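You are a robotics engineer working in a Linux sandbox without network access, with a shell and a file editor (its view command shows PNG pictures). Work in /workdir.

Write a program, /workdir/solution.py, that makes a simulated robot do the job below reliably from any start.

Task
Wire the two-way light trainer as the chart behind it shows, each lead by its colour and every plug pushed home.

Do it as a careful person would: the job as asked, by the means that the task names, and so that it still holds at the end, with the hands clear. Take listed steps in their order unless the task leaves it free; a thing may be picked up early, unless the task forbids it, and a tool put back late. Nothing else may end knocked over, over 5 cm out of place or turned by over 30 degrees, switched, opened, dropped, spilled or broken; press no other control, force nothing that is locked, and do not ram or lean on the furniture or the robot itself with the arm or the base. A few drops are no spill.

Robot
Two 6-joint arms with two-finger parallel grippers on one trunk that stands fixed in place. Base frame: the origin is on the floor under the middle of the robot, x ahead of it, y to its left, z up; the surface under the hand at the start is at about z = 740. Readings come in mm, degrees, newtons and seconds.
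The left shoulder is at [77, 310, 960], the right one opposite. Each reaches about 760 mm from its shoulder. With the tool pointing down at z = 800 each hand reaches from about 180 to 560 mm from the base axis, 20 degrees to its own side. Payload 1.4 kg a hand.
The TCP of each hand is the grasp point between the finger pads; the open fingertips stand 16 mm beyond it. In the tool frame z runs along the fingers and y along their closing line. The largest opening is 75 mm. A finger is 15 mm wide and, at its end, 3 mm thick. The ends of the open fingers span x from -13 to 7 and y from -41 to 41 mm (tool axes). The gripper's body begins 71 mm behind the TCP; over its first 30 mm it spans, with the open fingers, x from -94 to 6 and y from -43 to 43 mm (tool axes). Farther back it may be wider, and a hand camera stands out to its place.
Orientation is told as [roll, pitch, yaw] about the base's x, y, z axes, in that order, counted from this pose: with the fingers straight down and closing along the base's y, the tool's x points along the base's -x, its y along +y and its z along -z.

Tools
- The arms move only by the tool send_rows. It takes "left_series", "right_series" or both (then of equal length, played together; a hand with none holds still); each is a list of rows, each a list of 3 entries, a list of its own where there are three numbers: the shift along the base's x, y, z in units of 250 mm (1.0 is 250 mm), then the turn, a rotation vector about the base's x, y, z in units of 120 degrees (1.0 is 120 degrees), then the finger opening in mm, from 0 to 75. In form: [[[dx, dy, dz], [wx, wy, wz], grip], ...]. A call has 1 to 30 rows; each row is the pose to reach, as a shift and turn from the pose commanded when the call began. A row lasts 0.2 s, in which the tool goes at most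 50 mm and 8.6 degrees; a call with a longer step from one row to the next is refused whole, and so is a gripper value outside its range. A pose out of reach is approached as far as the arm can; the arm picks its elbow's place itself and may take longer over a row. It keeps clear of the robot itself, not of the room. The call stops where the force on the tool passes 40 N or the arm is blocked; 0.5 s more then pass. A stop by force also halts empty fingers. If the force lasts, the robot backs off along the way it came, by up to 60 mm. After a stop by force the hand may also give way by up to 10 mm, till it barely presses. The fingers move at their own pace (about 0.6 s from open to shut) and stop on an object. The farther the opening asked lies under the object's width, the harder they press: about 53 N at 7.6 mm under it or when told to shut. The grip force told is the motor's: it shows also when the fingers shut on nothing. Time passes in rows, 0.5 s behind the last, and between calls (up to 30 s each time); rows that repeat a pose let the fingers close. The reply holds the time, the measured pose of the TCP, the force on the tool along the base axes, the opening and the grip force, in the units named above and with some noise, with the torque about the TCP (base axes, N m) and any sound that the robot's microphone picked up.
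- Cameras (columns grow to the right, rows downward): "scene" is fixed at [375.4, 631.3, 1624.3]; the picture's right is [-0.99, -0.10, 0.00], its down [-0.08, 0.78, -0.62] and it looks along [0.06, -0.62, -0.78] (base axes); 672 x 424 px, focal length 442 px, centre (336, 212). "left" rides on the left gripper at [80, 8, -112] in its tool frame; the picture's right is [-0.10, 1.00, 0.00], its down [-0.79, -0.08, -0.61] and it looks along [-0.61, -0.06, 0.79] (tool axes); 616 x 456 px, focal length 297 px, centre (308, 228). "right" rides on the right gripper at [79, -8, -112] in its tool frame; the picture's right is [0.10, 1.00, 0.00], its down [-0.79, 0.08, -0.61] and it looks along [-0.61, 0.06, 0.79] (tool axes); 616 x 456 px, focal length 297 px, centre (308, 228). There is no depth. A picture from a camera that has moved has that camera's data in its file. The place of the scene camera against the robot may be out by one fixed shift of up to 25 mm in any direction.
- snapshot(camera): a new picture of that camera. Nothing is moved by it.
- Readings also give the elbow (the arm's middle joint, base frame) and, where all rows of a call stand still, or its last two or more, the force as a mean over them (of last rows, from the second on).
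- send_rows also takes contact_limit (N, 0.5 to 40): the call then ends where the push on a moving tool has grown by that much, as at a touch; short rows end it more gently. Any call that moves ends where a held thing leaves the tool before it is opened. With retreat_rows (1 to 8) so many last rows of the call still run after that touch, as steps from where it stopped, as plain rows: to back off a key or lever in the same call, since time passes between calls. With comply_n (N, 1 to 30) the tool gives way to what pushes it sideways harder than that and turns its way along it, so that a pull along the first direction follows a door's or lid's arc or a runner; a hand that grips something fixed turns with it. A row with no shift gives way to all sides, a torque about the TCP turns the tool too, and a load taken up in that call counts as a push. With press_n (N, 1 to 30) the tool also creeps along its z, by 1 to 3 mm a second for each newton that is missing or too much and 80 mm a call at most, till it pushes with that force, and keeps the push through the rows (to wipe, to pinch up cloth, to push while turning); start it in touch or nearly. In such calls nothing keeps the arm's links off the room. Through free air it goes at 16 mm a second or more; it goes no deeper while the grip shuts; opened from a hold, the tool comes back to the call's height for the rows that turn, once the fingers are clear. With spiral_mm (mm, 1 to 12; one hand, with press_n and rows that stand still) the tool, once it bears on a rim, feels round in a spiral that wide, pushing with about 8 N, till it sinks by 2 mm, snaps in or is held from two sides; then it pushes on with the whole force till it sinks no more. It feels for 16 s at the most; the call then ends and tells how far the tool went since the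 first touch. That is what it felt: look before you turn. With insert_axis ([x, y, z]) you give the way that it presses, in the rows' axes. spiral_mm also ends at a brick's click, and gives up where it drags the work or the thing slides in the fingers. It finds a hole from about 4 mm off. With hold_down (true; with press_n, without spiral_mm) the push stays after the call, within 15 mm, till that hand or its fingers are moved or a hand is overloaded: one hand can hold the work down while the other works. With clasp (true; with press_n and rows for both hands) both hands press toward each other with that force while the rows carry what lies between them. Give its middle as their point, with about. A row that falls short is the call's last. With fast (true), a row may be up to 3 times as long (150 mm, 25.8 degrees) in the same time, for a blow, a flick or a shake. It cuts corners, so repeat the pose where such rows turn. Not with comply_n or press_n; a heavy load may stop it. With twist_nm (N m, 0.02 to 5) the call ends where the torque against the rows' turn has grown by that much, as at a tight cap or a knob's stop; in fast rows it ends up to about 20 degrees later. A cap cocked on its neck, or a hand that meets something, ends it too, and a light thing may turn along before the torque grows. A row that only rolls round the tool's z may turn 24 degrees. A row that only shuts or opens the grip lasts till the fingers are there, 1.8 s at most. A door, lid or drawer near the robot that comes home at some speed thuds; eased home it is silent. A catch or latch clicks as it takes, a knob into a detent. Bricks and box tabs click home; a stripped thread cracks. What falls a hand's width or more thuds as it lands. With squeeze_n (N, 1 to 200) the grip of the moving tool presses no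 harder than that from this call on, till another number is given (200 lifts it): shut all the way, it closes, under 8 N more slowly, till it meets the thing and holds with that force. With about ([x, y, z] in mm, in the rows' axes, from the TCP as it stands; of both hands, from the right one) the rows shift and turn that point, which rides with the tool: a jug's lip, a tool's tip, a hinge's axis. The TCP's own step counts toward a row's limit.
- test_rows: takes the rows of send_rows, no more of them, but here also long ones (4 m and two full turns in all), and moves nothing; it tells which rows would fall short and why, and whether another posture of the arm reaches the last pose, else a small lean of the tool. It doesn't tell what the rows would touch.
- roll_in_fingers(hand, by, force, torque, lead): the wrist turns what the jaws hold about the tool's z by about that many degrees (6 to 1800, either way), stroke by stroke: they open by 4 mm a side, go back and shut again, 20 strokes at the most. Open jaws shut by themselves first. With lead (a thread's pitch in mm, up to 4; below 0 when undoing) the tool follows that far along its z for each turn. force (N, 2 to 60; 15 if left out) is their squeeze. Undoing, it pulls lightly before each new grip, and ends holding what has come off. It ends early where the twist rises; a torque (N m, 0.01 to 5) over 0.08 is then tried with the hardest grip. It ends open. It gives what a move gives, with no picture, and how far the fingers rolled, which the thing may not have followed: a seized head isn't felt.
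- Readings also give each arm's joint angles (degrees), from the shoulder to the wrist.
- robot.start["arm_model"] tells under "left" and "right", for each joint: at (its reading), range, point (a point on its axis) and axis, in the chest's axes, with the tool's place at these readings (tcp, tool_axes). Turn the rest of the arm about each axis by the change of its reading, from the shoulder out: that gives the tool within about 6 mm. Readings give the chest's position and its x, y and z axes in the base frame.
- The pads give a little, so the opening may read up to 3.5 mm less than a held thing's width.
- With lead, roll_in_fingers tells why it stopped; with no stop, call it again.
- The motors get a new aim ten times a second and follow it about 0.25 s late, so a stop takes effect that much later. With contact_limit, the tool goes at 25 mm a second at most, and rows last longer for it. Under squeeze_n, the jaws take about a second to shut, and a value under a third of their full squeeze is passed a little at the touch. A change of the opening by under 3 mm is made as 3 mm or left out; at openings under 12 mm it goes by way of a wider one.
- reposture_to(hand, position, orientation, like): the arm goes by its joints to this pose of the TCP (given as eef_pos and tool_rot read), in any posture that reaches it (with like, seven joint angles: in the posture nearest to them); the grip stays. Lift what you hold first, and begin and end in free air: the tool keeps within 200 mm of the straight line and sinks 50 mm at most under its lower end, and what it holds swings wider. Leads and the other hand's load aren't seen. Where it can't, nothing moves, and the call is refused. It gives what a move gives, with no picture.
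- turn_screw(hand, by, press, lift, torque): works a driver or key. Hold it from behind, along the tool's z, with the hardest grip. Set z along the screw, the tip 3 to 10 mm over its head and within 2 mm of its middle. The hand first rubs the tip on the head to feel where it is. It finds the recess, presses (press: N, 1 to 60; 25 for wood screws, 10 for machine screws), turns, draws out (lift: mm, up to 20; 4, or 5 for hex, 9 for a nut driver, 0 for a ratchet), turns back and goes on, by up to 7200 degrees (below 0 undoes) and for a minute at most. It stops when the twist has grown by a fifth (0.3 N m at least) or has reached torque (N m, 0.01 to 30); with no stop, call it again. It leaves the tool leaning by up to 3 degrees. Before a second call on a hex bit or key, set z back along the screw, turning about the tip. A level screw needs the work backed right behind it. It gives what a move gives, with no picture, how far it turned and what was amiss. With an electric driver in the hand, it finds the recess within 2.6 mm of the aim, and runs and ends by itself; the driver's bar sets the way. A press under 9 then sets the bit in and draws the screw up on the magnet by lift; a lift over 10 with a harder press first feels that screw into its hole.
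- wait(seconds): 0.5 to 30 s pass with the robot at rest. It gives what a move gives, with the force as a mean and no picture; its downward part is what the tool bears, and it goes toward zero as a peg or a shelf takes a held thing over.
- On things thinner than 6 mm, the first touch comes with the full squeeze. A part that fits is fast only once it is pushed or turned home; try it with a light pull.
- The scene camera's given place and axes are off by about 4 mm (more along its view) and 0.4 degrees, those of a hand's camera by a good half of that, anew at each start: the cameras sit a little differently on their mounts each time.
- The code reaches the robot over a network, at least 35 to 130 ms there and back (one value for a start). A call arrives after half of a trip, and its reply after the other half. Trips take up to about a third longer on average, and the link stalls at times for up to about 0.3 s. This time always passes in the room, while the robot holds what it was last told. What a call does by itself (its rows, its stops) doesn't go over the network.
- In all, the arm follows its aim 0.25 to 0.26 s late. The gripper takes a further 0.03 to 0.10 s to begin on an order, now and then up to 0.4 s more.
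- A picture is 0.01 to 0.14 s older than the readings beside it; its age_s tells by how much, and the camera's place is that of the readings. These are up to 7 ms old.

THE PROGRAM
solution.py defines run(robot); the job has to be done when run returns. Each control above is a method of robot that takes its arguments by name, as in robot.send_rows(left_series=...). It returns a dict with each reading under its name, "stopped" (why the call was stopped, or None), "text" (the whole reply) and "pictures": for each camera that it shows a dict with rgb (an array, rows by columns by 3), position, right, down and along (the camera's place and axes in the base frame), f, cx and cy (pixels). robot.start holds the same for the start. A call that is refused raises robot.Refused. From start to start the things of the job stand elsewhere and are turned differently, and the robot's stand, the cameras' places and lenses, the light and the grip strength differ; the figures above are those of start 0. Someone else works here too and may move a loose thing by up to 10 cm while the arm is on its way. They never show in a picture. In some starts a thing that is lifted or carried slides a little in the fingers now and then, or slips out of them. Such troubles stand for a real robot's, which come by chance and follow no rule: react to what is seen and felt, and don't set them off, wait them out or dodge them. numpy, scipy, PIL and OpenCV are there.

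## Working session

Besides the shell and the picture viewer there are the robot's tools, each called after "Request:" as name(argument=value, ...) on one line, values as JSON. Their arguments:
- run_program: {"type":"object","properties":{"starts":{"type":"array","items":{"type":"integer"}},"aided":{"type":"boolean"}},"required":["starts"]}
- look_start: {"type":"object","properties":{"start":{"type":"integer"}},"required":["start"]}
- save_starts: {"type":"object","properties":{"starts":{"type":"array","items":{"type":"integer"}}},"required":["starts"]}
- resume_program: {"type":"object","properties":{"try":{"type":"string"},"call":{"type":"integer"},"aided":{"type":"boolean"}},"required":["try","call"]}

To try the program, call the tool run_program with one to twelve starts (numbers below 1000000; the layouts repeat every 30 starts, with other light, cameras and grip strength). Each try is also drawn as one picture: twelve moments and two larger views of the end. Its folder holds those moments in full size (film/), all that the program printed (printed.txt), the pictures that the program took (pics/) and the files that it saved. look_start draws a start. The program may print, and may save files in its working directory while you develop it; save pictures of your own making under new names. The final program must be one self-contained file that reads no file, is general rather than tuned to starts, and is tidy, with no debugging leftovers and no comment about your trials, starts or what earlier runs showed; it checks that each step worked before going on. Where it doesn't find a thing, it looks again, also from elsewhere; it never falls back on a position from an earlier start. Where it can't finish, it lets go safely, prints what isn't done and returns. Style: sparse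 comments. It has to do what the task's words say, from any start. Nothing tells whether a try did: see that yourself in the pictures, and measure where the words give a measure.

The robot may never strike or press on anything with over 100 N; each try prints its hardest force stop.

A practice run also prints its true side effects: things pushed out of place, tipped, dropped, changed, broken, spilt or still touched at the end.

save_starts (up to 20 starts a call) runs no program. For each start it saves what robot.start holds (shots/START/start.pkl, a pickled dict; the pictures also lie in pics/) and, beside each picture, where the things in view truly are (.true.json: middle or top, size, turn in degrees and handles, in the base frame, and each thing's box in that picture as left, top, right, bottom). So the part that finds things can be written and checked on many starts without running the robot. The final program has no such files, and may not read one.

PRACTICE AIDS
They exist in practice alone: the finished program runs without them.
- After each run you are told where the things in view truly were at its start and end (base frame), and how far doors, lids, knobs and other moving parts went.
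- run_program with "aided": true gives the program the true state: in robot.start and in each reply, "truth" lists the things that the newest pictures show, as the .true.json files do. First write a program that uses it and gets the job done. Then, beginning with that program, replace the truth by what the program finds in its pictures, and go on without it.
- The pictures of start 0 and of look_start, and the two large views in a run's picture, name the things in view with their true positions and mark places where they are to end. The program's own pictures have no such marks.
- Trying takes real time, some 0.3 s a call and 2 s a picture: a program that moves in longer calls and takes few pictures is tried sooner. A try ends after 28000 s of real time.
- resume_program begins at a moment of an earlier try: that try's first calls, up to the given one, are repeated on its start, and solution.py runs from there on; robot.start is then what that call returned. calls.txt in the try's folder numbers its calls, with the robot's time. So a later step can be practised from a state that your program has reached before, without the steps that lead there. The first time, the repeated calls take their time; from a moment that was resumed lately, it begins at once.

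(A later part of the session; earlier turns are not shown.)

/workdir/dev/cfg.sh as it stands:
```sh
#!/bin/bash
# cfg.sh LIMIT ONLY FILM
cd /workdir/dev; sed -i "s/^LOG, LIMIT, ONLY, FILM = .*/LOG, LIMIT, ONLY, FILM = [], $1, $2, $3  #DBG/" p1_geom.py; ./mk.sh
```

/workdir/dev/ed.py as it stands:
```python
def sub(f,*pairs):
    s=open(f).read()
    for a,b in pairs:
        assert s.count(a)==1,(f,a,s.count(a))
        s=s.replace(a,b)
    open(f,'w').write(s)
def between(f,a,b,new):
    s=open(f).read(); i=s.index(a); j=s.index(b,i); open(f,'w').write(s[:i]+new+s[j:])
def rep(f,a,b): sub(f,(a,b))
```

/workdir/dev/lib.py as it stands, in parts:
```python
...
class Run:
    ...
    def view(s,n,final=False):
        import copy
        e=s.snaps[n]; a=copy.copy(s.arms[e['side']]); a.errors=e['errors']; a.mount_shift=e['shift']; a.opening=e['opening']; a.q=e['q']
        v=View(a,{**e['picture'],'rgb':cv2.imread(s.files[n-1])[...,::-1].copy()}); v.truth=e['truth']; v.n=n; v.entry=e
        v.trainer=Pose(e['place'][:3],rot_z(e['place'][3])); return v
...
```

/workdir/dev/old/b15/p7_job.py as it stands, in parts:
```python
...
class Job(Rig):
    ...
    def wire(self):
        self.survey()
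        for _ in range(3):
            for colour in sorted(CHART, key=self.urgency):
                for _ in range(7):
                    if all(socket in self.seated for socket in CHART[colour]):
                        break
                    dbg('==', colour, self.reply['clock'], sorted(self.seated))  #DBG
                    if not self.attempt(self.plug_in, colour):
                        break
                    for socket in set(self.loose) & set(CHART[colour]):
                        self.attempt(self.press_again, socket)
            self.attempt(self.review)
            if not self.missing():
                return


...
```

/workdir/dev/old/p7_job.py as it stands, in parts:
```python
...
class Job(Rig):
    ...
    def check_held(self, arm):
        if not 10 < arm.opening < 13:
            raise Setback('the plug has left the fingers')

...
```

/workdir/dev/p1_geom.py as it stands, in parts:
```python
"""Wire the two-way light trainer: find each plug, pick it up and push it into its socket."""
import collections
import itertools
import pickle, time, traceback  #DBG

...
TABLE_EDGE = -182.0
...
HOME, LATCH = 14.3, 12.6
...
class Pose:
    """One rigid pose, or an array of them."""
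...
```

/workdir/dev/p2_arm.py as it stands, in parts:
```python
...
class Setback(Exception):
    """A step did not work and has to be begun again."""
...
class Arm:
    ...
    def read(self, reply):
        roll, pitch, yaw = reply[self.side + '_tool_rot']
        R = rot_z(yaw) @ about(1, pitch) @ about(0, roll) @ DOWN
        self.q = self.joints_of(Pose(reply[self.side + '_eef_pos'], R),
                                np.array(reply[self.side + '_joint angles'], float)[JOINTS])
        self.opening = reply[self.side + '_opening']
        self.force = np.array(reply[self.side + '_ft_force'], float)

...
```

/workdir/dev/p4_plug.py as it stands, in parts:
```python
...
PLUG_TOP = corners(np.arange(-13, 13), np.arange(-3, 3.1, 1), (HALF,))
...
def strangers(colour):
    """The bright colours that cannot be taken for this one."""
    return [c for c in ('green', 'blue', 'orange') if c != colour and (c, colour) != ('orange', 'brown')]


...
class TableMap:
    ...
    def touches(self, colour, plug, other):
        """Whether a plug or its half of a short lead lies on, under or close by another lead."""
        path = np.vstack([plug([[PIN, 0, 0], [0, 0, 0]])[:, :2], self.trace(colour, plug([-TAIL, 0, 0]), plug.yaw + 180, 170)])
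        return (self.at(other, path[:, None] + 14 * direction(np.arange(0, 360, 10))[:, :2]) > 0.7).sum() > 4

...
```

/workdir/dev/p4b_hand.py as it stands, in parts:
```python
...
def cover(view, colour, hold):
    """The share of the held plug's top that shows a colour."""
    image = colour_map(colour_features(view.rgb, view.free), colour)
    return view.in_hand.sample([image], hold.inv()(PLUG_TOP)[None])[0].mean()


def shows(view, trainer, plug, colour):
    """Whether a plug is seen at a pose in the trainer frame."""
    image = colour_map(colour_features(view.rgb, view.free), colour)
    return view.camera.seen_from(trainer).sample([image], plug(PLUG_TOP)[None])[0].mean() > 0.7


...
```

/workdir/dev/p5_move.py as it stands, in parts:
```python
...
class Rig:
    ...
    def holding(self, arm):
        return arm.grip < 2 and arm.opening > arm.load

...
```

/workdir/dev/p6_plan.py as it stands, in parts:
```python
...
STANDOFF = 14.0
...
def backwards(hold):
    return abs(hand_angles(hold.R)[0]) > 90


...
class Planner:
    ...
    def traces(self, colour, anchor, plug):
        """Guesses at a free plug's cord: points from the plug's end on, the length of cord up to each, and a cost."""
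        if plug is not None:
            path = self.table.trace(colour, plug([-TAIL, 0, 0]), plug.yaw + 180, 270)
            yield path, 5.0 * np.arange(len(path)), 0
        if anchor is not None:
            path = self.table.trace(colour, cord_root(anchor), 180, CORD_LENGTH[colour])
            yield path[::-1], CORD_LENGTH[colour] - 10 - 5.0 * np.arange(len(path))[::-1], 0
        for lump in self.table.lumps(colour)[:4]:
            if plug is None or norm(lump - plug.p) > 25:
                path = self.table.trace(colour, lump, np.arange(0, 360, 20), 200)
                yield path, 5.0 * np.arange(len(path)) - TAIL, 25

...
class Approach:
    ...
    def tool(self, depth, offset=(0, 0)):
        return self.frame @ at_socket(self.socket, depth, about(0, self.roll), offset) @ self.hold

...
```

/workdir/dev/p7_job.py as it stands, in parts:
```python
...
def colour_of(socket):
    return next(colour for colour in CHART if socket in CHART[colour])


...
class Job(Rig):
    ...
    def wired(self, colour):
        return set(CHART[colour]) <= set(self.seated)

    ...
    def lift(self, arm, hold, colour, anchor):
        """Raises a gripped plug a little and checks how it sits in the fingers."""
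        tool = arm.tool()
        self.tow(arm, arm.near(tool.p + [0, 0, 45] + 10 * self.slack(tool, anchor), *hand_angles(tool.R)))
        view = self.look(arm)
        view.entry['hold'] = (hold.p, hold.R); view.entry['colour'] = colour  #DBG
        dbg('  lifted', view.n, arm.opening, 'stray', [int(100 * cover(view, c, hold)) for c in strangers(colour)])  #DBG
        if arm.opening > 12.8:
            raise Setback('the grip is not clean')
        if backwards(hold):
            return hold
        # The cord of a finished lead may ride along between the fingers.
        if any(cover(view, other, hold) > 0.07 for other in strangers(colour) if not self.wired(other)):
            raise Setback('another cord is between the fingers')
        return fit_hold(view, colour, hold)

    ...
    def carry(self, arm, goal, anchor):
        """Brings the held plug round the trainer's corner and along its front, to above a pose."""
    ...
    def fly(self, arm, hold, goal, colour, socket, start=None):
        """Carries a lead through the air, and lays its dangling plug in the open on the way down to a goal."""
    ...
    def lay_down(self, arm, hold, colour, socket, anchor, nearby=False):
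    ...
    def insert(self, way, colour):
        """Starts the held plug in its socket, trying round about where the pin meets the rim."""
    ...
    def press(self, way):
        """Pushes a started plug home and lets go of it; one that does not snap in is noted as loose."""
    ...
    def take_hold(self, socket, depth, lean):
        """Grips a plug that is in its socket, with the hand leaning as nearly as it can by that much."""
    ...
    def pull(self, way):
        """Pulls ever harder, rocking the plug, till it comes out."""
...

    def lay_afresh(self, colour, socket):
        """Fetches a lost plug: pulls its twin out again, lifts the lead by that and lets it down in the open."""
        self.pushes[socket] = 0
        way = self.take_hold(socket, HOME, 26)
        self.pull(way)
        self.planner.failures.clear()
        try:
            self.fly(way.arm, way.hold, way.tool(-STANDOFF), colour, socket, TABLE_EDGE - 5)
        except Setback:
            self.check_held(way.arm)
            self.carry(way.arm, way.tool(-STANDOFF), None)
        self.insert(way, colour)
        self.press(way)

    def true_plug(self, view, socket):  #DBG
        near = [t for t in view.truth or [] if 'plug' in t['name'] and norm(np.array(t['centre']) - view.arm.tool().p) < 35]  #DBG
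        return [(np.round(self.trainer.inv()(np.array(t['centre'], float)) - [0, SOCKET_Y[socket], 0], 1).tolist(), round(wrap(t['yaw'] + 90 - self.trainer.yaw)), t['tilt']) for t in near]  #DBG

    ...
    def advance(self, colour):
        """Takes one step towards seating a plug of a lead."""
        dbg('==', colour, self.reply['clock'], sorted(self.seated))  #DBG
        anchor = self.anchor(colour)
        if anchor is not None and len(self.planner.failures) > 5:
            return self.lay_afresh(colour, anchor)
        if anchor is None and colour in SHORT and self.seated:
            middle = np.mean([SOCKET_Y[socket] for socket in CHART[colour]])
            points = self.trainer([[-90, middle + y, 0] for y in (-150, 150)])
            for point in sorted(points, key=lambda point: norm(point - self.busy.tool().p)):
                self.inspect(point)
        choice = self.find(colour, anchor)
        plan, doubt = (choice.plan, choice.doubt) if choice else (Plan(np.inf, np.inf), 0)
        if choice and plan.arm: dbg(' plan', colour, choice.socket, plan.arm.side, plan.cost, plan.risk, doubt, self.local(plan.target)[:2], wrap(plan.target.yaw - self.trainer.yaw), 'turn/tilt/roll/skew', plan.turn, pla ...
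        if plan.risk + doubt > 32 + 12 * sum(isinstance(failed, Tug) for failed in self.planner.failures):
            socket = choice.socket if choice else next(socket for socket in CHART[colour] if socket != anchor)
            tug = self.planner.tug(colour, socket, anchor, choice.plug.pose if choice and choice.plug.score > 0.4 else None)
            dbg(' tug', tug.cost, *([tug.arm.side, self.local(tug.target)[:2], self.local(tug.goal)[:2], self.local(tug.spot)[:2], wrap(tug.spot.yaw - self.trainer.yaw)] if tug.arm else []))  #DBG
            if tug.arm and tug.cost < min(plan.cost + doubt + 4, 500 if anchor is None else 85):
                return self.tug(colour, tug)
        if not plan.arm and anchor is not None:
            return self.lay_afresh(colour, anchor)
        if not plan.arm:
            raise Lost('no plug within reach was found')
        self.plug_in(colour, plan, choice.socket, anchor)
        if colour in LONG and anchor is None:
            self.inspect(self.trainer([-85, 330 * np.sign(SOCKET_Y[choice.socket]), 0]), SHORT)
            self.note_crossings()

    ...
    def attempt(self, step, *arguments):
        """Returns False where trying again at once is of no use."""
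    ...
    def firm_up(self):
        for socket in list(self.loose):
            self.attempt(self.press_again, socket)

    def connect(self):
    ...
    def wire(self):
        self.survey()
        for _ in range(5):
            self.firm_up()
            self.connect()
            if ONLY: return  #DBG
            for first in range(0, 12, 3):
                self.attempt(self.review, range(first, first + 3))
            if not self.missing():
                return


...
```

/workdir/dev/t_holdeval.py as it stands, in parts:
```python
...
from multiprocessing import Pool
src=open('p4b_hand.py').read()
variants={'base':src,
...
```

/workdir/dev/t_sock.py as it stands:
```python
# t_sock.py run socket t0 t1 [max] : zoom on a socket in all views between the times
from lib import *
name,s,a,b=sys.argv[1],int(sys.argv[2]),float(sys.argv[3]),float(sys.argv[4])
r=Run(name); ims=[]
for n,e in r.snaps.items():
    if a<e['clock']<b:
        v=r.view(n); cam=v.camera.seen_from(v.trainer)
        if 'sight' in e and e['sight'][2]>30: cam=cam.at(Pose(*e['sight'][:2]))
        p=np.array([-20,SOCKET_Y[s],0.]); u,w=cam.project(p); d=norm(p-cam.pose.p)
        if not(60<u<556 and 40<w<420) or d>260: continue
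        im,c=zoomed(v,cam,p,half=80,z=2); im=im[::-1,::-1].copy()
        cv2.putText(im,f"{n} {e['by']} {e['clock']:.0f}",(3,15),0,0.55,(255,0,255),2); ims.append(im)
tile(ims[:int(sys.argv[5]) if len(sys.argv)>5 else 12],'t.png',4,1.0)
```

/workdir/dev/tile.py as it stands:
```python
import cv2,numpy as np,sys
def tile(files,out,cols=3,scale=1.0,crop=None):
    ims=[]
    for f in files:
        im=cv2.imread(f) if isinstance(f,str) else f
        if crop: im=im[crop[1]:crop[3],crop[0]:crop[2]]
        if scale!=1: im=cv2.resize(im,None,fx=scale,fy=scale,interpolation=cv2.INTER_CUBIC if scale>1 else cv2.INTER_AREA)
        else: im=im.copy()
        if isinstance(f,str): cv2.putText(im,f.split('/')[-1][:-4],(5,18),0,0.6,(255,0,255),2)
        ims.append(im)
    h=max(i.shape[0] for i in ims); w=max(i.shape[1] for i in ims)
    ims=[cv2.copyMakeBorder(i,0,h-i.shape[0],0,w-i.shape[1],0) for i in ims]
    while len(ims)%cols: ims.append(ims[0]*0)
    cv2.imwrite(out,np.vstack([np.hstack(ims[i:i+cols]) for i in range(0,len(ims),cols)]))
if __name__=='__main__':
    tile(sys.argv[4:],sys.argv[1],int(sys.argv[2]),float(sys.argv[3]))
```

View /workdir/dev/t.png

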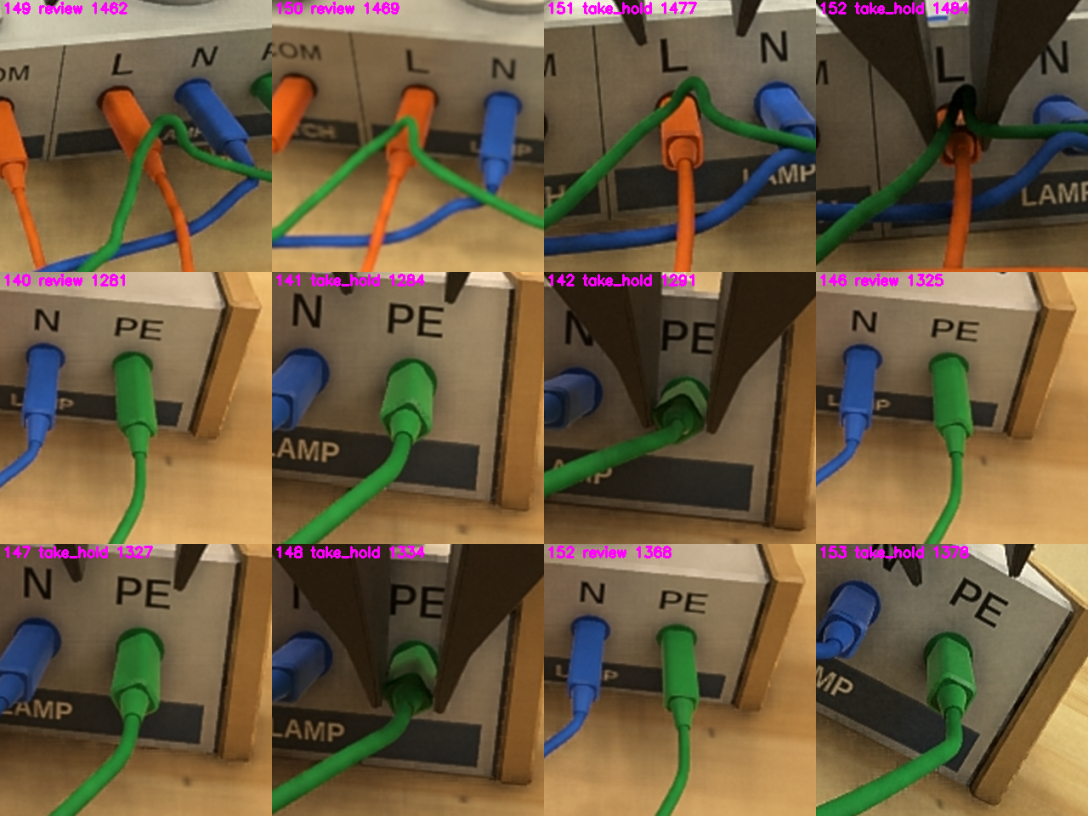

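```bash
cd /workdir/dev && python3 - <<'EOF'
from ed import rep, between
rep('p4_plug.py','''"""Whether a plug or its half of a short lead lies on, under or close by another lead."""''','''"""Whether a plug or its short lead lies on, under or close by another lead."""''')
rep('p4_plug.py',"plug.yaw + 180, 170)])","plug.yaw + 180, 340)])")
rep('p4b_hand.py',"plug(PLUG_TOP)[None])[0].mean() > 0.7","plug(PLUG_TOP)[None])[0].mean() > 0.5")
rep('p7_job.py','''        # The cord of a finished lead may ride along between the fingers.
        if any(cover(view, other, hold) > 0.07 for other in strangers(colour) if not self.wired(other)):
            raise Setback('another cord is between the fingers')
''','''        # As a last resort, the cord of a finished lead may ride along between the fingers.
        strays = [other for other in strangers(colour) if cover(view, other, hold) > 0.07]
        if strays and (len(self.planner.failures) < 4 or not all(map(self.wired, strays))):
            raise Setback('another cord is between the fingers')
''')
s=open('p7_job.py').read()
a=s.index('    def lay_afresh'); b=s.index('    def true_plug')
s=s[:a]+'''    def replug(self, socket):
        """Pulls a plug out and puts it in again, to free a cord from under it or to fetch its lost twin into the open."""
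        colour, self.pushes[socket] = colour_of(socket), 0
        way = self.take_hold(socket, self.loose.get(socket, HOME), 26)
        self.pull(way)
        self.planner.failures.clear()
        arm, hold, goal, anchor = way.arm, way.hold, way.tool(-STANDOFF), self.anchor(colour)
        try:
            if anchor is None:
                with contextlib.suppress(Setback):
                    self.fly(arm, hold, goal, colour, socket, TABLE_EDGE - 5)
            self.check_held(arm)
            self.carry(arm, goal, None)
            self.insert(way, colour)
            self.press(way)
        except Setback:
            if self.holding(arm):
                self.lay_down(arm, hold, colour, socket, anchor, nearby=True)
            raise

'''+s[b:]
s=s.replace('self.lay_afresh(colour, anchor)','self.replug(anchor)')
open('p7_job.py','w').write(s)
rep('p7_job.py','''        for socket in list(self.loose):
            self.attempt(self.press_again, socket)
''','''        for socket, depth in list(self.loose.items()):
            if self.pushes[socket] >= 2 and depth < LATCH:
                self.attempt(self.replug, socket)
            if socket in self.loose:
                self.attempt(self.press_again, socket)
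''')
rep('p7_job.py',"        for _ in range(5):\n            self.firm_up()","        for _ in range(7):\n            self.firm_up()")
rep('p1_geom.py',"import collections\n","import collections\nimport contextlib\n")
EOF
cat res.sh; cat x_res.py; grep -n "" ../runs/035_start101/calls.txt | awk '$0~/ 11[56][0-9]\.[0-9]/' | head -n 20 | cut -c1-120;  grep "== again" ../runs/035_start101/dbg.txt | tail -n 5
```

```text
#!/bin/bash
# res.sh run LIMIT ONLY FILM [code]
cd /workdir/dev; ./cfg.sh $2 "$3" $4 >/dev/null
python3 - "$1" "${5:-job.urgency = lambda c: c not in ONLY; job.connect()}" <<'PY'
import sys
open('../solution.py','a').write(open('x_res.py').read().replace('@RUN@',sys.argv[1]).replace('@DO@',sys.argv[2]))
PY
python3 -m py_compile ../solution.py && echo ok


def run(robot):
    now = robot.start
    log, start = pickle.load(open('/workdir/runs/@RUN@/log.pkl', 'rb'))
    robot.start = start
    job = Job(robot)
    snaps = [e for tag, e in log if tag == 'snap' and e['clock'] <= now['clock']]
    job.seated.update(next((e['seated'] for tag, e in log if tag == 'snap' and e['clock'] > now['clock']), snaps[-1]['seated']))
    job.calibration.place = snaps[-1]['place']
    for e in snaps:
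        a = job.arms[SIDES.index(e['side'])]
        a.errors, a.mount_shift = e['errors'], e['shift']
    class V: pass
    for e in snaps:
        if 'sight' in e and e['sight'][2] >= 30 and e['sight'][3] >= 0.65:
            v = V(); v.arm, v.q = job.arms[SIDES.index(e['side'])], e['q']
            job.calibration.add_sighting(v, Pose(*e['sight'][:2]), np.diag([0.05] * 3 + [1e-6] * 3))
    job.planner.arms = [a for a in job.arms if job.calibration.count(a)]
    job.reply = robot.wait(seconds=0.5)
    for a in job.arms:
        moves = [e for tag, e in log if tag == 'move' and e['side'] == a.side and e['clock'] <= now['clock'] + 0.05]
        a.read(job.reply)
        if moves: a.cmd = moves[-1]['cmd']; a.allow_for_lag()
        a.grip = round(a.opening)
    job.busy = job.arms[SIDES.index([e for tag, e in log if tag == 'move' and e['clock'] <= now['clock'] + 0.05][-1]['side'])]
    try:
        job.colour = ONLY[0]
        @DO@
        job.inspect(job.trainer([-85, -110, 0])); job.inspect(job.trainer([-85, 110, 0]))
    except Exception:
        print(traceback.format_exc()[-900:])
    pickle.dump((LOG, start), open('log.pkl', 'wb'))
710:710 1152.7 s send_rows
711:711 1152.7 s snapshot
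712:712 1154.9 s send_rows
713:713 1156.8 s send_rows
714:714 1158.2 s send_rows
715:715 1159.2 s send_rows
716:716 1159.2 s snapshot
717:717 1163.2 s send_rows
718:718 1166.7 s send_rows
== again 4 left 0.0 46.0 0 12.8 30 1065.3
== again 5 right 0.0 46.0 0 10.3 30 1095.6
== again 5 left 8.0 38.0 0 10.3 30 1145.6
== again 5 left 0.0 46.0 0 10.3 30 1189.7
== again 5 right 0.0 46.0 0 10.3 30 1233.4
```

```bash
cd /workdir/dev && grep " 1145.6 s" ../runs/035_start101/calls.txt; grep " 1104.2 s" ../runs/035_start88/calls.txt; ./res.sh 035_start101 2600 "('grey',)" False "job.loose[5] = 10.3; job.pushes[5] = 2; job.firm_up(); job.connect(); job.review(range(3, 6))"
```

```text
707 1145.6 s send_rows
708 1145.6 s snapshot
662 1104.2 s send_rows
ok
```

Request:
resume_program(try="035_start101", call=708, aided=true)

```text
start 101: the program ran to its end; ended at 1251 s after 57 calls; force stops 0; side effects: none; picture: runs/036_start101/film.png
truly, at the start (base frame, mm): brown patch lead middle [666.0, 328.0, 743.0]; brown plug middle [648.0, 224.0, 746.0], turned 158.0 degrees; black patch lead middle [647.0, -479.0, 743.0]; black plug middle [647.0, -373.0, 746.0], turned -13.0 degrees; black plug middle [692.0, -383.0, 746.0], turned -13.0 degrees; grey patch lead middle [433.0, 354.0, 743.0]; grey plug middle [510.0, 281.0, 746.0], turned -146.0 degrees; grey plug middle [472.0, 256.0, 746.0], turned -146.0 degrees; orange patch lead middle [439.0, -465.0, 744.0]; orange plug middle [420.0, -362.0, 746.0], turned -1.0 degrees; orange plug middle [465.0, -363.0, 746.0], turned -3.0 degrees; blue patch lead middle [465.0, -366.0, 742.0]; blue plug middle [436.0, -214.0, 746.0], turned 3.0 degrees; blue plug middle [482.0, -212.0, 746.0], turned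 3.0 degrees; green patch lead middle [350.0, 215.0, 740.0]; green plug middle [428.0, 64.0, 746.0], turned -160.0 degrees
truly, at the end (base frame, mm): brown patch lead middle [413.0, 56.0, 762.0]; brown plug middle [513.0, 83.0, 780.0], turned -90.0 degrees; brown plug middle [513.0, 29.0, 780.0], turned -90.0 degrees; black patch lead middle [479.0, -45.0, 785.0]; black plug middle [513.0, -97.0, 780.0], turned -90.0 degrees; black plug middle [513.0, -7.0, 780.0], turned -89.0 degrees; grey patch lead middle [411.0, -88.0, 766.0]; grey plug middle [511.0, -43.0, 780.0], turned -91.0 degrees; grey plug middle [513.0, -133.0, 780.0], turned -90.0 degrees; orange patch lead middle [425.0, -175.0, 761.0]; orange plug middle [513.0, -223.0, 780.0], turned -90.0 degrees; orange plug middle [513.0, -169.0, 780.0], turned -79.0 degrees; blue patch lead middle [403.0, -74.0, 759.0]; blue plug middle [513.0, 119.0, 780.0], turned -90.0 degrees; blue plug middle [513.0, -259.0, 780.0], turned -90.0 degrees; green patch lead middle [414.0, -65.0, 763.0]
```

```bash
cd /workdir/dev && grep -v "sight\|crept" ../runs/036_start101/dbg.txt | cut -c1-140 | head -n 40; python3 t_sock.py 036_start101 5 0 3000 8
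```

```text
== again 5 left 0.0 26.0 0 10.3 30 1148.0
   pull 8.0 [4.8, -1.6, 3.1] F [4.4, 1.6, 0.0] None
   pull 11.7 [3.6, -2.5, 3.0] F [8.9, -0.1, 0.1] None
   pull 15.3 [1.5, -3.7, 3.1] F [12.6, 1.1, 0.3] None
   pull 19.0 [-79.0, -4.8, -20.6] F [3.6, -0.9, 0.6] None
  !! lag [0.7, -1.8, -0.6, 4.3, -0.6, -0.1] q [45.1, 57.3, 49.4, 63.5, 99.1, 37.3] F [1.0, 0.6, -3.9]
  !! lag [-0.1, 1.2, -0.3, -4.0, 0.4, -1.1] q [43.7, 54.0, 67.2, 40.7, 107.2, 39.5] F [-3.7, 3.0, 0.7]
   hold [-0.7, -0.0, 1.0] 65
  seen [-27.5, 7.5, 3.3] []
   met (0, 0.8) [-1.8, 1.0, -0.1] F [-4.1, 0.7, 2.7]
   tried [0.6, 2.5, 0.0] F [-12.3, -2.1, 4.8]
   met (0, 0.8) [3.2, 1.1, -1.9] F [-5.4, 2.5, 1.4]
   tried [7.7, 3.0, -0.9] F [-12.3, 0.9, 2.1]
   push 17 [15.5, 4.7, 1.3] F [-14.6, -0.8, 0.9] 0.3 False
   push 22 [19.2, 5.7, 2.2] F [-20.4, -1.4, -0.4] 0.5 False
   push 27 [21.4, 6.9, 2.2] F [-25.0, 0.0, 0.8] 0.5 False
   eased [11.9, -1.0, 1.4] F [0.6, -0.2, 0.4]
== again 5 left 0.0 46.0 0 9.9 30 1215.8
   push 17 [16.5, 5.6, 4.3] F [-16.9, -0.4, 1.7] 0.3 False
   push 22 [17.9, 7.0, 4.2] F [-21.9, -0.1, 4.4] 0.5 False
   push 27 [19.2, 8.2, 4.3] F [-28.4, 2.2, 4.5] 0.5 False
   eased [11.4, 0.7, 3.1] F [-1.2, -0.1, 1.3]
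  gap 3 -0.1
  gap 4 -0.1
  gap 5 1.7
```

View /workdir/dev/t.png

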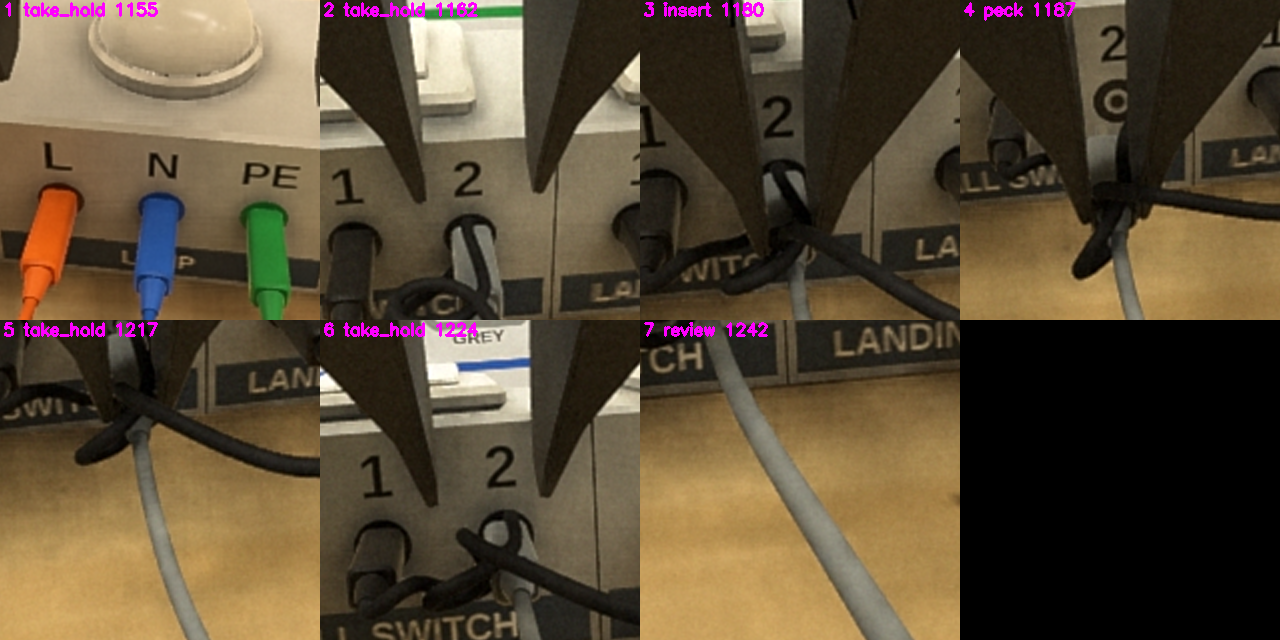

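```bash
cd /workdir/dev && python3 - <<'EOF'
from ed import rep, between
rep('p7_job.py','''        """Pulls a plug out and puts it in again, to free a cord from under it or to fetch its lost twin into the open."""''',
'''        """Pulls a plug out: to lay it down, which frees a cord from under it, or to fetch its lost twin into the open."""''')
rep('p7_job.py','''            if anchor is None:
                with contextlib.suppress(Setback):
                    self.fly(arm, hold, goal, colour, socket, TABLE_EDGE - 5)
            self.check_held(arm)
''','''            if anchor is not None:
                return self.lay_down(arm, hold, colour, socket, anchor)
            with contextlib.suppress(Setback):
                self.fly(arm, hold, goal, colour, socket, TABLE_EDGE - 5)
            self.check_held(arm)
''')
EOF
./res.sh 035_start101 2600 "('grey',)" False "job.loose[5] = 10.3; job.pushes[5] = 2; job.inspect(job.trainer([-85, -110, 0])); job.inspect(job.trainer([-85, 110, 0])); job.firm_up(); job.connect(); job.review(range(3, 6))"
cat > t_cover.py <<'EOF'
from lib import *
res=collections.defaultdict(list)
for d in sorted(glob.glob('/workdir/runs/03[25]*')):
    r=Run(d.split('/')[-1])
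    for n,e in r.snaps.items():
        if e['by']=='lift' and e['opening']<12.8 and e['colour'] in ('grey','green','blue','orange'):
            v=r.view(n); h=Pose(*e['hold'])
            if not backwards(h): res[e['colour']].append((int(100*cover(v,'black',h)),d.split('start')[1],n))
for c,l in res.items(): l.sort(); print(c,[x[0] for x in l[::5]],l[-6:],[x for x in l if x[1:]==('101',84)])
EOF
python3 t_cover.py
```

```text
ok
blue [0, 0, 0, 0, 0, 0, 2, 9, 29, 48, 77] [(48, '58', 51), (48, '88', 36), (49, '77', 22), (52, '82', 68), (66, '44', 61), (77, '119', 135)] []
grey [0, 4, 17, 27, 43, 47, 53, 60, 63, 88] [(63, '82', 31), (74, '137', 69), (77, '77', 33), (80, '107', 29), (88, '101', 84), (94, '137', 63)] [(88, '101', 84)]
green [0, 0, 0, 0, 0, 1, 2, 3, 4, 10, 37] [(30, '66', 50), (37, '107', 69), (38, '103', 44), (40, '89', 100), (41, '73', 62), (48, '58', 47)] []
orange [0, 0, 0, 0, 0, 0, 0, 0, 0, 0, 0, 3] [(0, '89', 37), (0, '89', 41), (1, '107', 129), (2, '78', 83), (3, '119', 62), (9, '119', 129)] []
```

Request:
resume_program(try="035_start101", call=708, aided=true)

```text
start 101: the program ran to its end; ended at 1371 s after 136 calls; force stops 0; side effects: none; picture: runs/037_start101/film.png
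truly, at the start (base frame, mm): brown patch lead middle [666.0, 328.0, 743.0]; brown plug middle [648.0, 224.0, 746.0], turned 158.0 degrees; black patch lead middle [647.0, -479.0, 743.0]; black plug middle [647.0, -373.0, 746.0], turned -13.0 degrees; black plug middle [692.0, -383.0, 746.0], turned -13.0 degrees; grey patch lead middle [433.0, 354.0, 743.0]; grey plug middle [510.0, 281.0, 746.0], turned -146.0 degrees; grey plug middle [472.0, 256.0, 746.0], turned -146.0 degrees; orange patch lead middle [439.0, -465.0, 744.0]; orange plug middle [420.0, -362.0, 746.0], turned -1.0 degrees; orange plug middle [465.0, -363.0, 746.0], turned -3.0 degrees; blue patch lead middle [465.0, -366.0, 742.0]; blue plug middle [436.0, -214.0, 746.0], turned 3.0 degrees; blue plug middle [482.0, -212.0, 746.0], turned 3.0 degrees; green patch lead middle [350.0, 215.0, 740.0]; green plug middle [428.0, 64.0, 746.0], turned -160.0 degrees
truly, at the end (base frame, mm): brown patch lead middle [413.0, 56.0, 762.0]; brown plug middle [513.0, 83.0, 780.0], turned -90.0 degrees; brown plug middle [513.0, 29.0, 780.0], turned -90.0 degrees; black patch lead middle [435.0, -63.0, 775.0]; black plug middle [513.0, -97.0, 780.0], turned -90.0 degrees; black plug middle [513.0, -7.0, 780.0], turned -90.0 degrees; grey patch lead middle [416.0, -85.0, 767.0]; grey plug middle [513.0, -43.0, 780.0], turned -90.0 degrees; grey plug middle [513.0, -133.0, 780.0], turned -90.0 degrees; orange patch lead middle [424.0, -177.0, 761.0]; orange plug middle [513.0, -223.0, 780.0], turned -90.0 degrees; orange plug middle [513.0, -169.0, 780.0], turned -81.0 degrees; blue patch lead middle [403.0, -73.0, 759.0]; blue plug middle [513.0, 119.0, 780.0], turned -90.0 degrees; blue plug middle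 [513.0, -259.0, 780.0], turned -90.0 degrees; green patch lead middle [414.0, -65.0, 763.0]
```

```bash
cd /workdir/dev && python3 summ.py 037; grep gap ../runs/037_start101/dbg.txt | grep -v touch; ./res.sh 035_start88 2600 "('orange',)" False "job.loose[9] = 11.5; job.pushes[9] = 2; job.inspect(job.trainer([-85, -330, 0])); job.inspect(job.trainer([-85, -110, 0])); job.firm_up(); job.connect(); job.review(range(9, 12))"
```

```text
start101:  again5RR!CAUGHT |gry 1198s5ltT 1246s5lR!UNCLEAN 1279s5l.p3? again5p1*
  gap 3 0.1
  gap 4 0.2
  gap 5 -0.0
ok
```

Request:
resume_program(try="035_start88", call=662, aided=true)

```text
start 88: the program ran to its end; ended at 1258 s after 101 calls; force stops 0; side effects: none; picture: runs/038_start88/film.png
truly, at the start (base frame, mm): brown patch lead middle [693.0, 255.0, 743.0]; brown plug middle [660.0, 154.0, 746.0], turned 149.0 degrees; brown plug middle [621.0, 178.0, 746.0], turned 149.0 degrees; black patch lead middle [636.0, -570.0, 743.0]; black plug middle [595.0, -473.0, 746.0], turned 10.0 degrees; black plug middle [640.0, -464.0, 746.0], turned 10.0 degrees; grey patch lead middle [507.0, 303.0, 743.0]; grey plug middle [491.0, 199.0, 746.0], turned 159.0 degrees; grey plug middle [448.0, 215.0, 746.0], turned 159.0 degrees; orange patch lead middle [490.0, -537.0, 743.0]; orange plug middle [472.0, -433.0, 746.0], turned -3.0 degrees; orange plug middle [518.0, -435.0, 746.0], turned -3.0 degrees; blue patch lead middle [298.0, -451.0, 739.0]; blue plug middle [353.0, -307.0, 746.0], turned -29.0 degrees; blue plug middle [393.0, -329.0, 746.0], turned -29.0 degrees; green patch lead middle [409.0, 158.0, 742.0]
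truly, at the end (base frame, mm): brown patch lead middle [362.0, 6.0, 762.0]; brown plug middle [463.0, 33.0, 780.0], turned -90.0 degrees; brown plug middle [462.0, -21.0, 780.0], turned -90.0 degrees; black patch lead middle [369.0, -99.0, 767.0]; black plug middle [463.0, -147.0, 780.0], turned -90.0 degrees; black plug middle [463.0, -57.0, 780.0], turned 37.0 degrees; grey patch lead middle [367.0, -138.0, 769.0]; grey plug middle [463.0, -183.0, 780.0], turned -120.0 degrees; grey plug middle [463.0, -93.0, 780.0], turned -90.0 degrees; orange patch lead middle [367.0, -243.0, 762.0]; orange plug middle [461.0, -273.0, 780.0], turned -90.0 degrees; orange plug middle [463.0, -219.0, 780.0], turned -90.0 degrees; blue patch lead middle [357.0, -121.0, 754.0]; blue plug middle [463.0, 69.0, 780.0], turned -90.0 degrees; blue plug middle [463.0, -309.0, 780.0], turned -90.0 degrees; green patch lead middle [417.0, -116.0, 771.0]
```

```bash
cd /workdir/dev && python3 summ.py 038; ls ../runs/038_start88/pics | grep -c png; python3 - <<'EOF'
from lib import *
r=Run('038_start88'); print([(n,e['by']) for n,e in r.snaps.items()], len(r.files))
k=len(r.files)-len(r.snaps)
ims=[cv2.imread(r.files[n-1+k])[::-1,::-1][100:400,108:508] for n,e in r.snaps.items() if e['by'] in('insert','review','take_hold')]
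tile(ims,'t.png',3,1.0)
EOF
```

```text
start88:  again9R |ora 1141s9rR!UNCLEAN 1177s9r.p3? again9p2* g9=2.6
17
[(1, 'inspect'), (2, 'inspect'), (3, 'take_hold'), (4, 'take_hold'), (5, 'inspect'), (6, 'grasp'), (7, 'grasp'), (8, 'lift'), (9, 'inspect'), (10, 'grasp'), (11, 'lift'), (12, 'insert'), (13, 'take_hold'), (14, 'take_hold'), (15, 'review'), (16, 'inspect'), (17, 'inspect')] 17
```

View /workdir/dev/t.png

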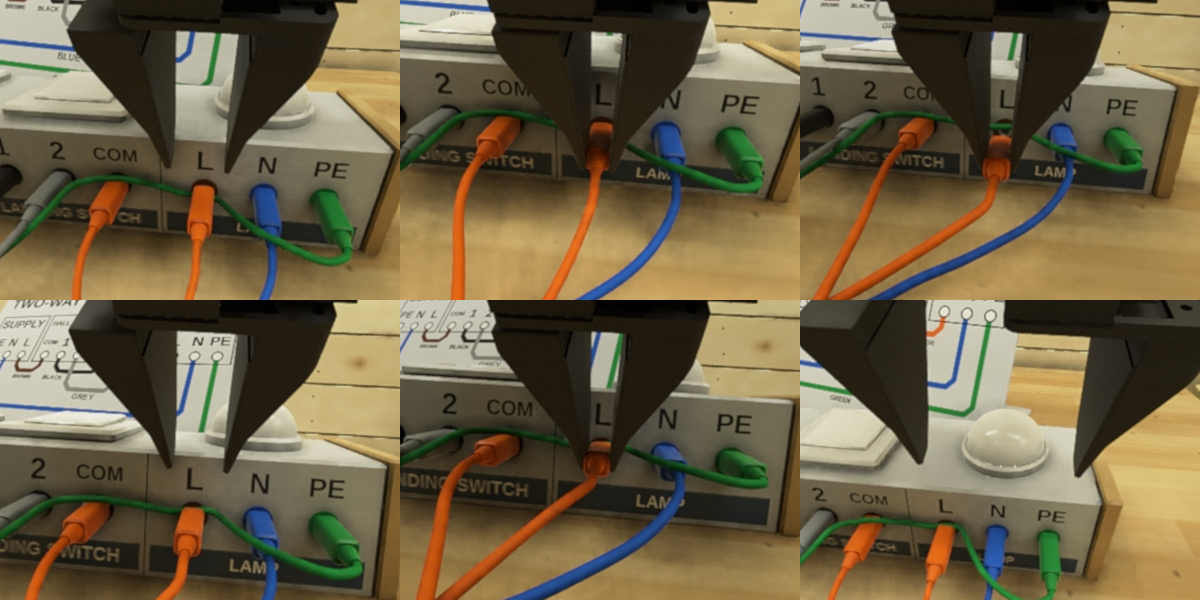

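```bash
cd /workdir/dev && ./cfg.sh 2600 "()" False && rm -rf ../runs/032*/pics ../runs/033*/pics ../runs/034*/pics
```

```text
1971 ../solution.py
```

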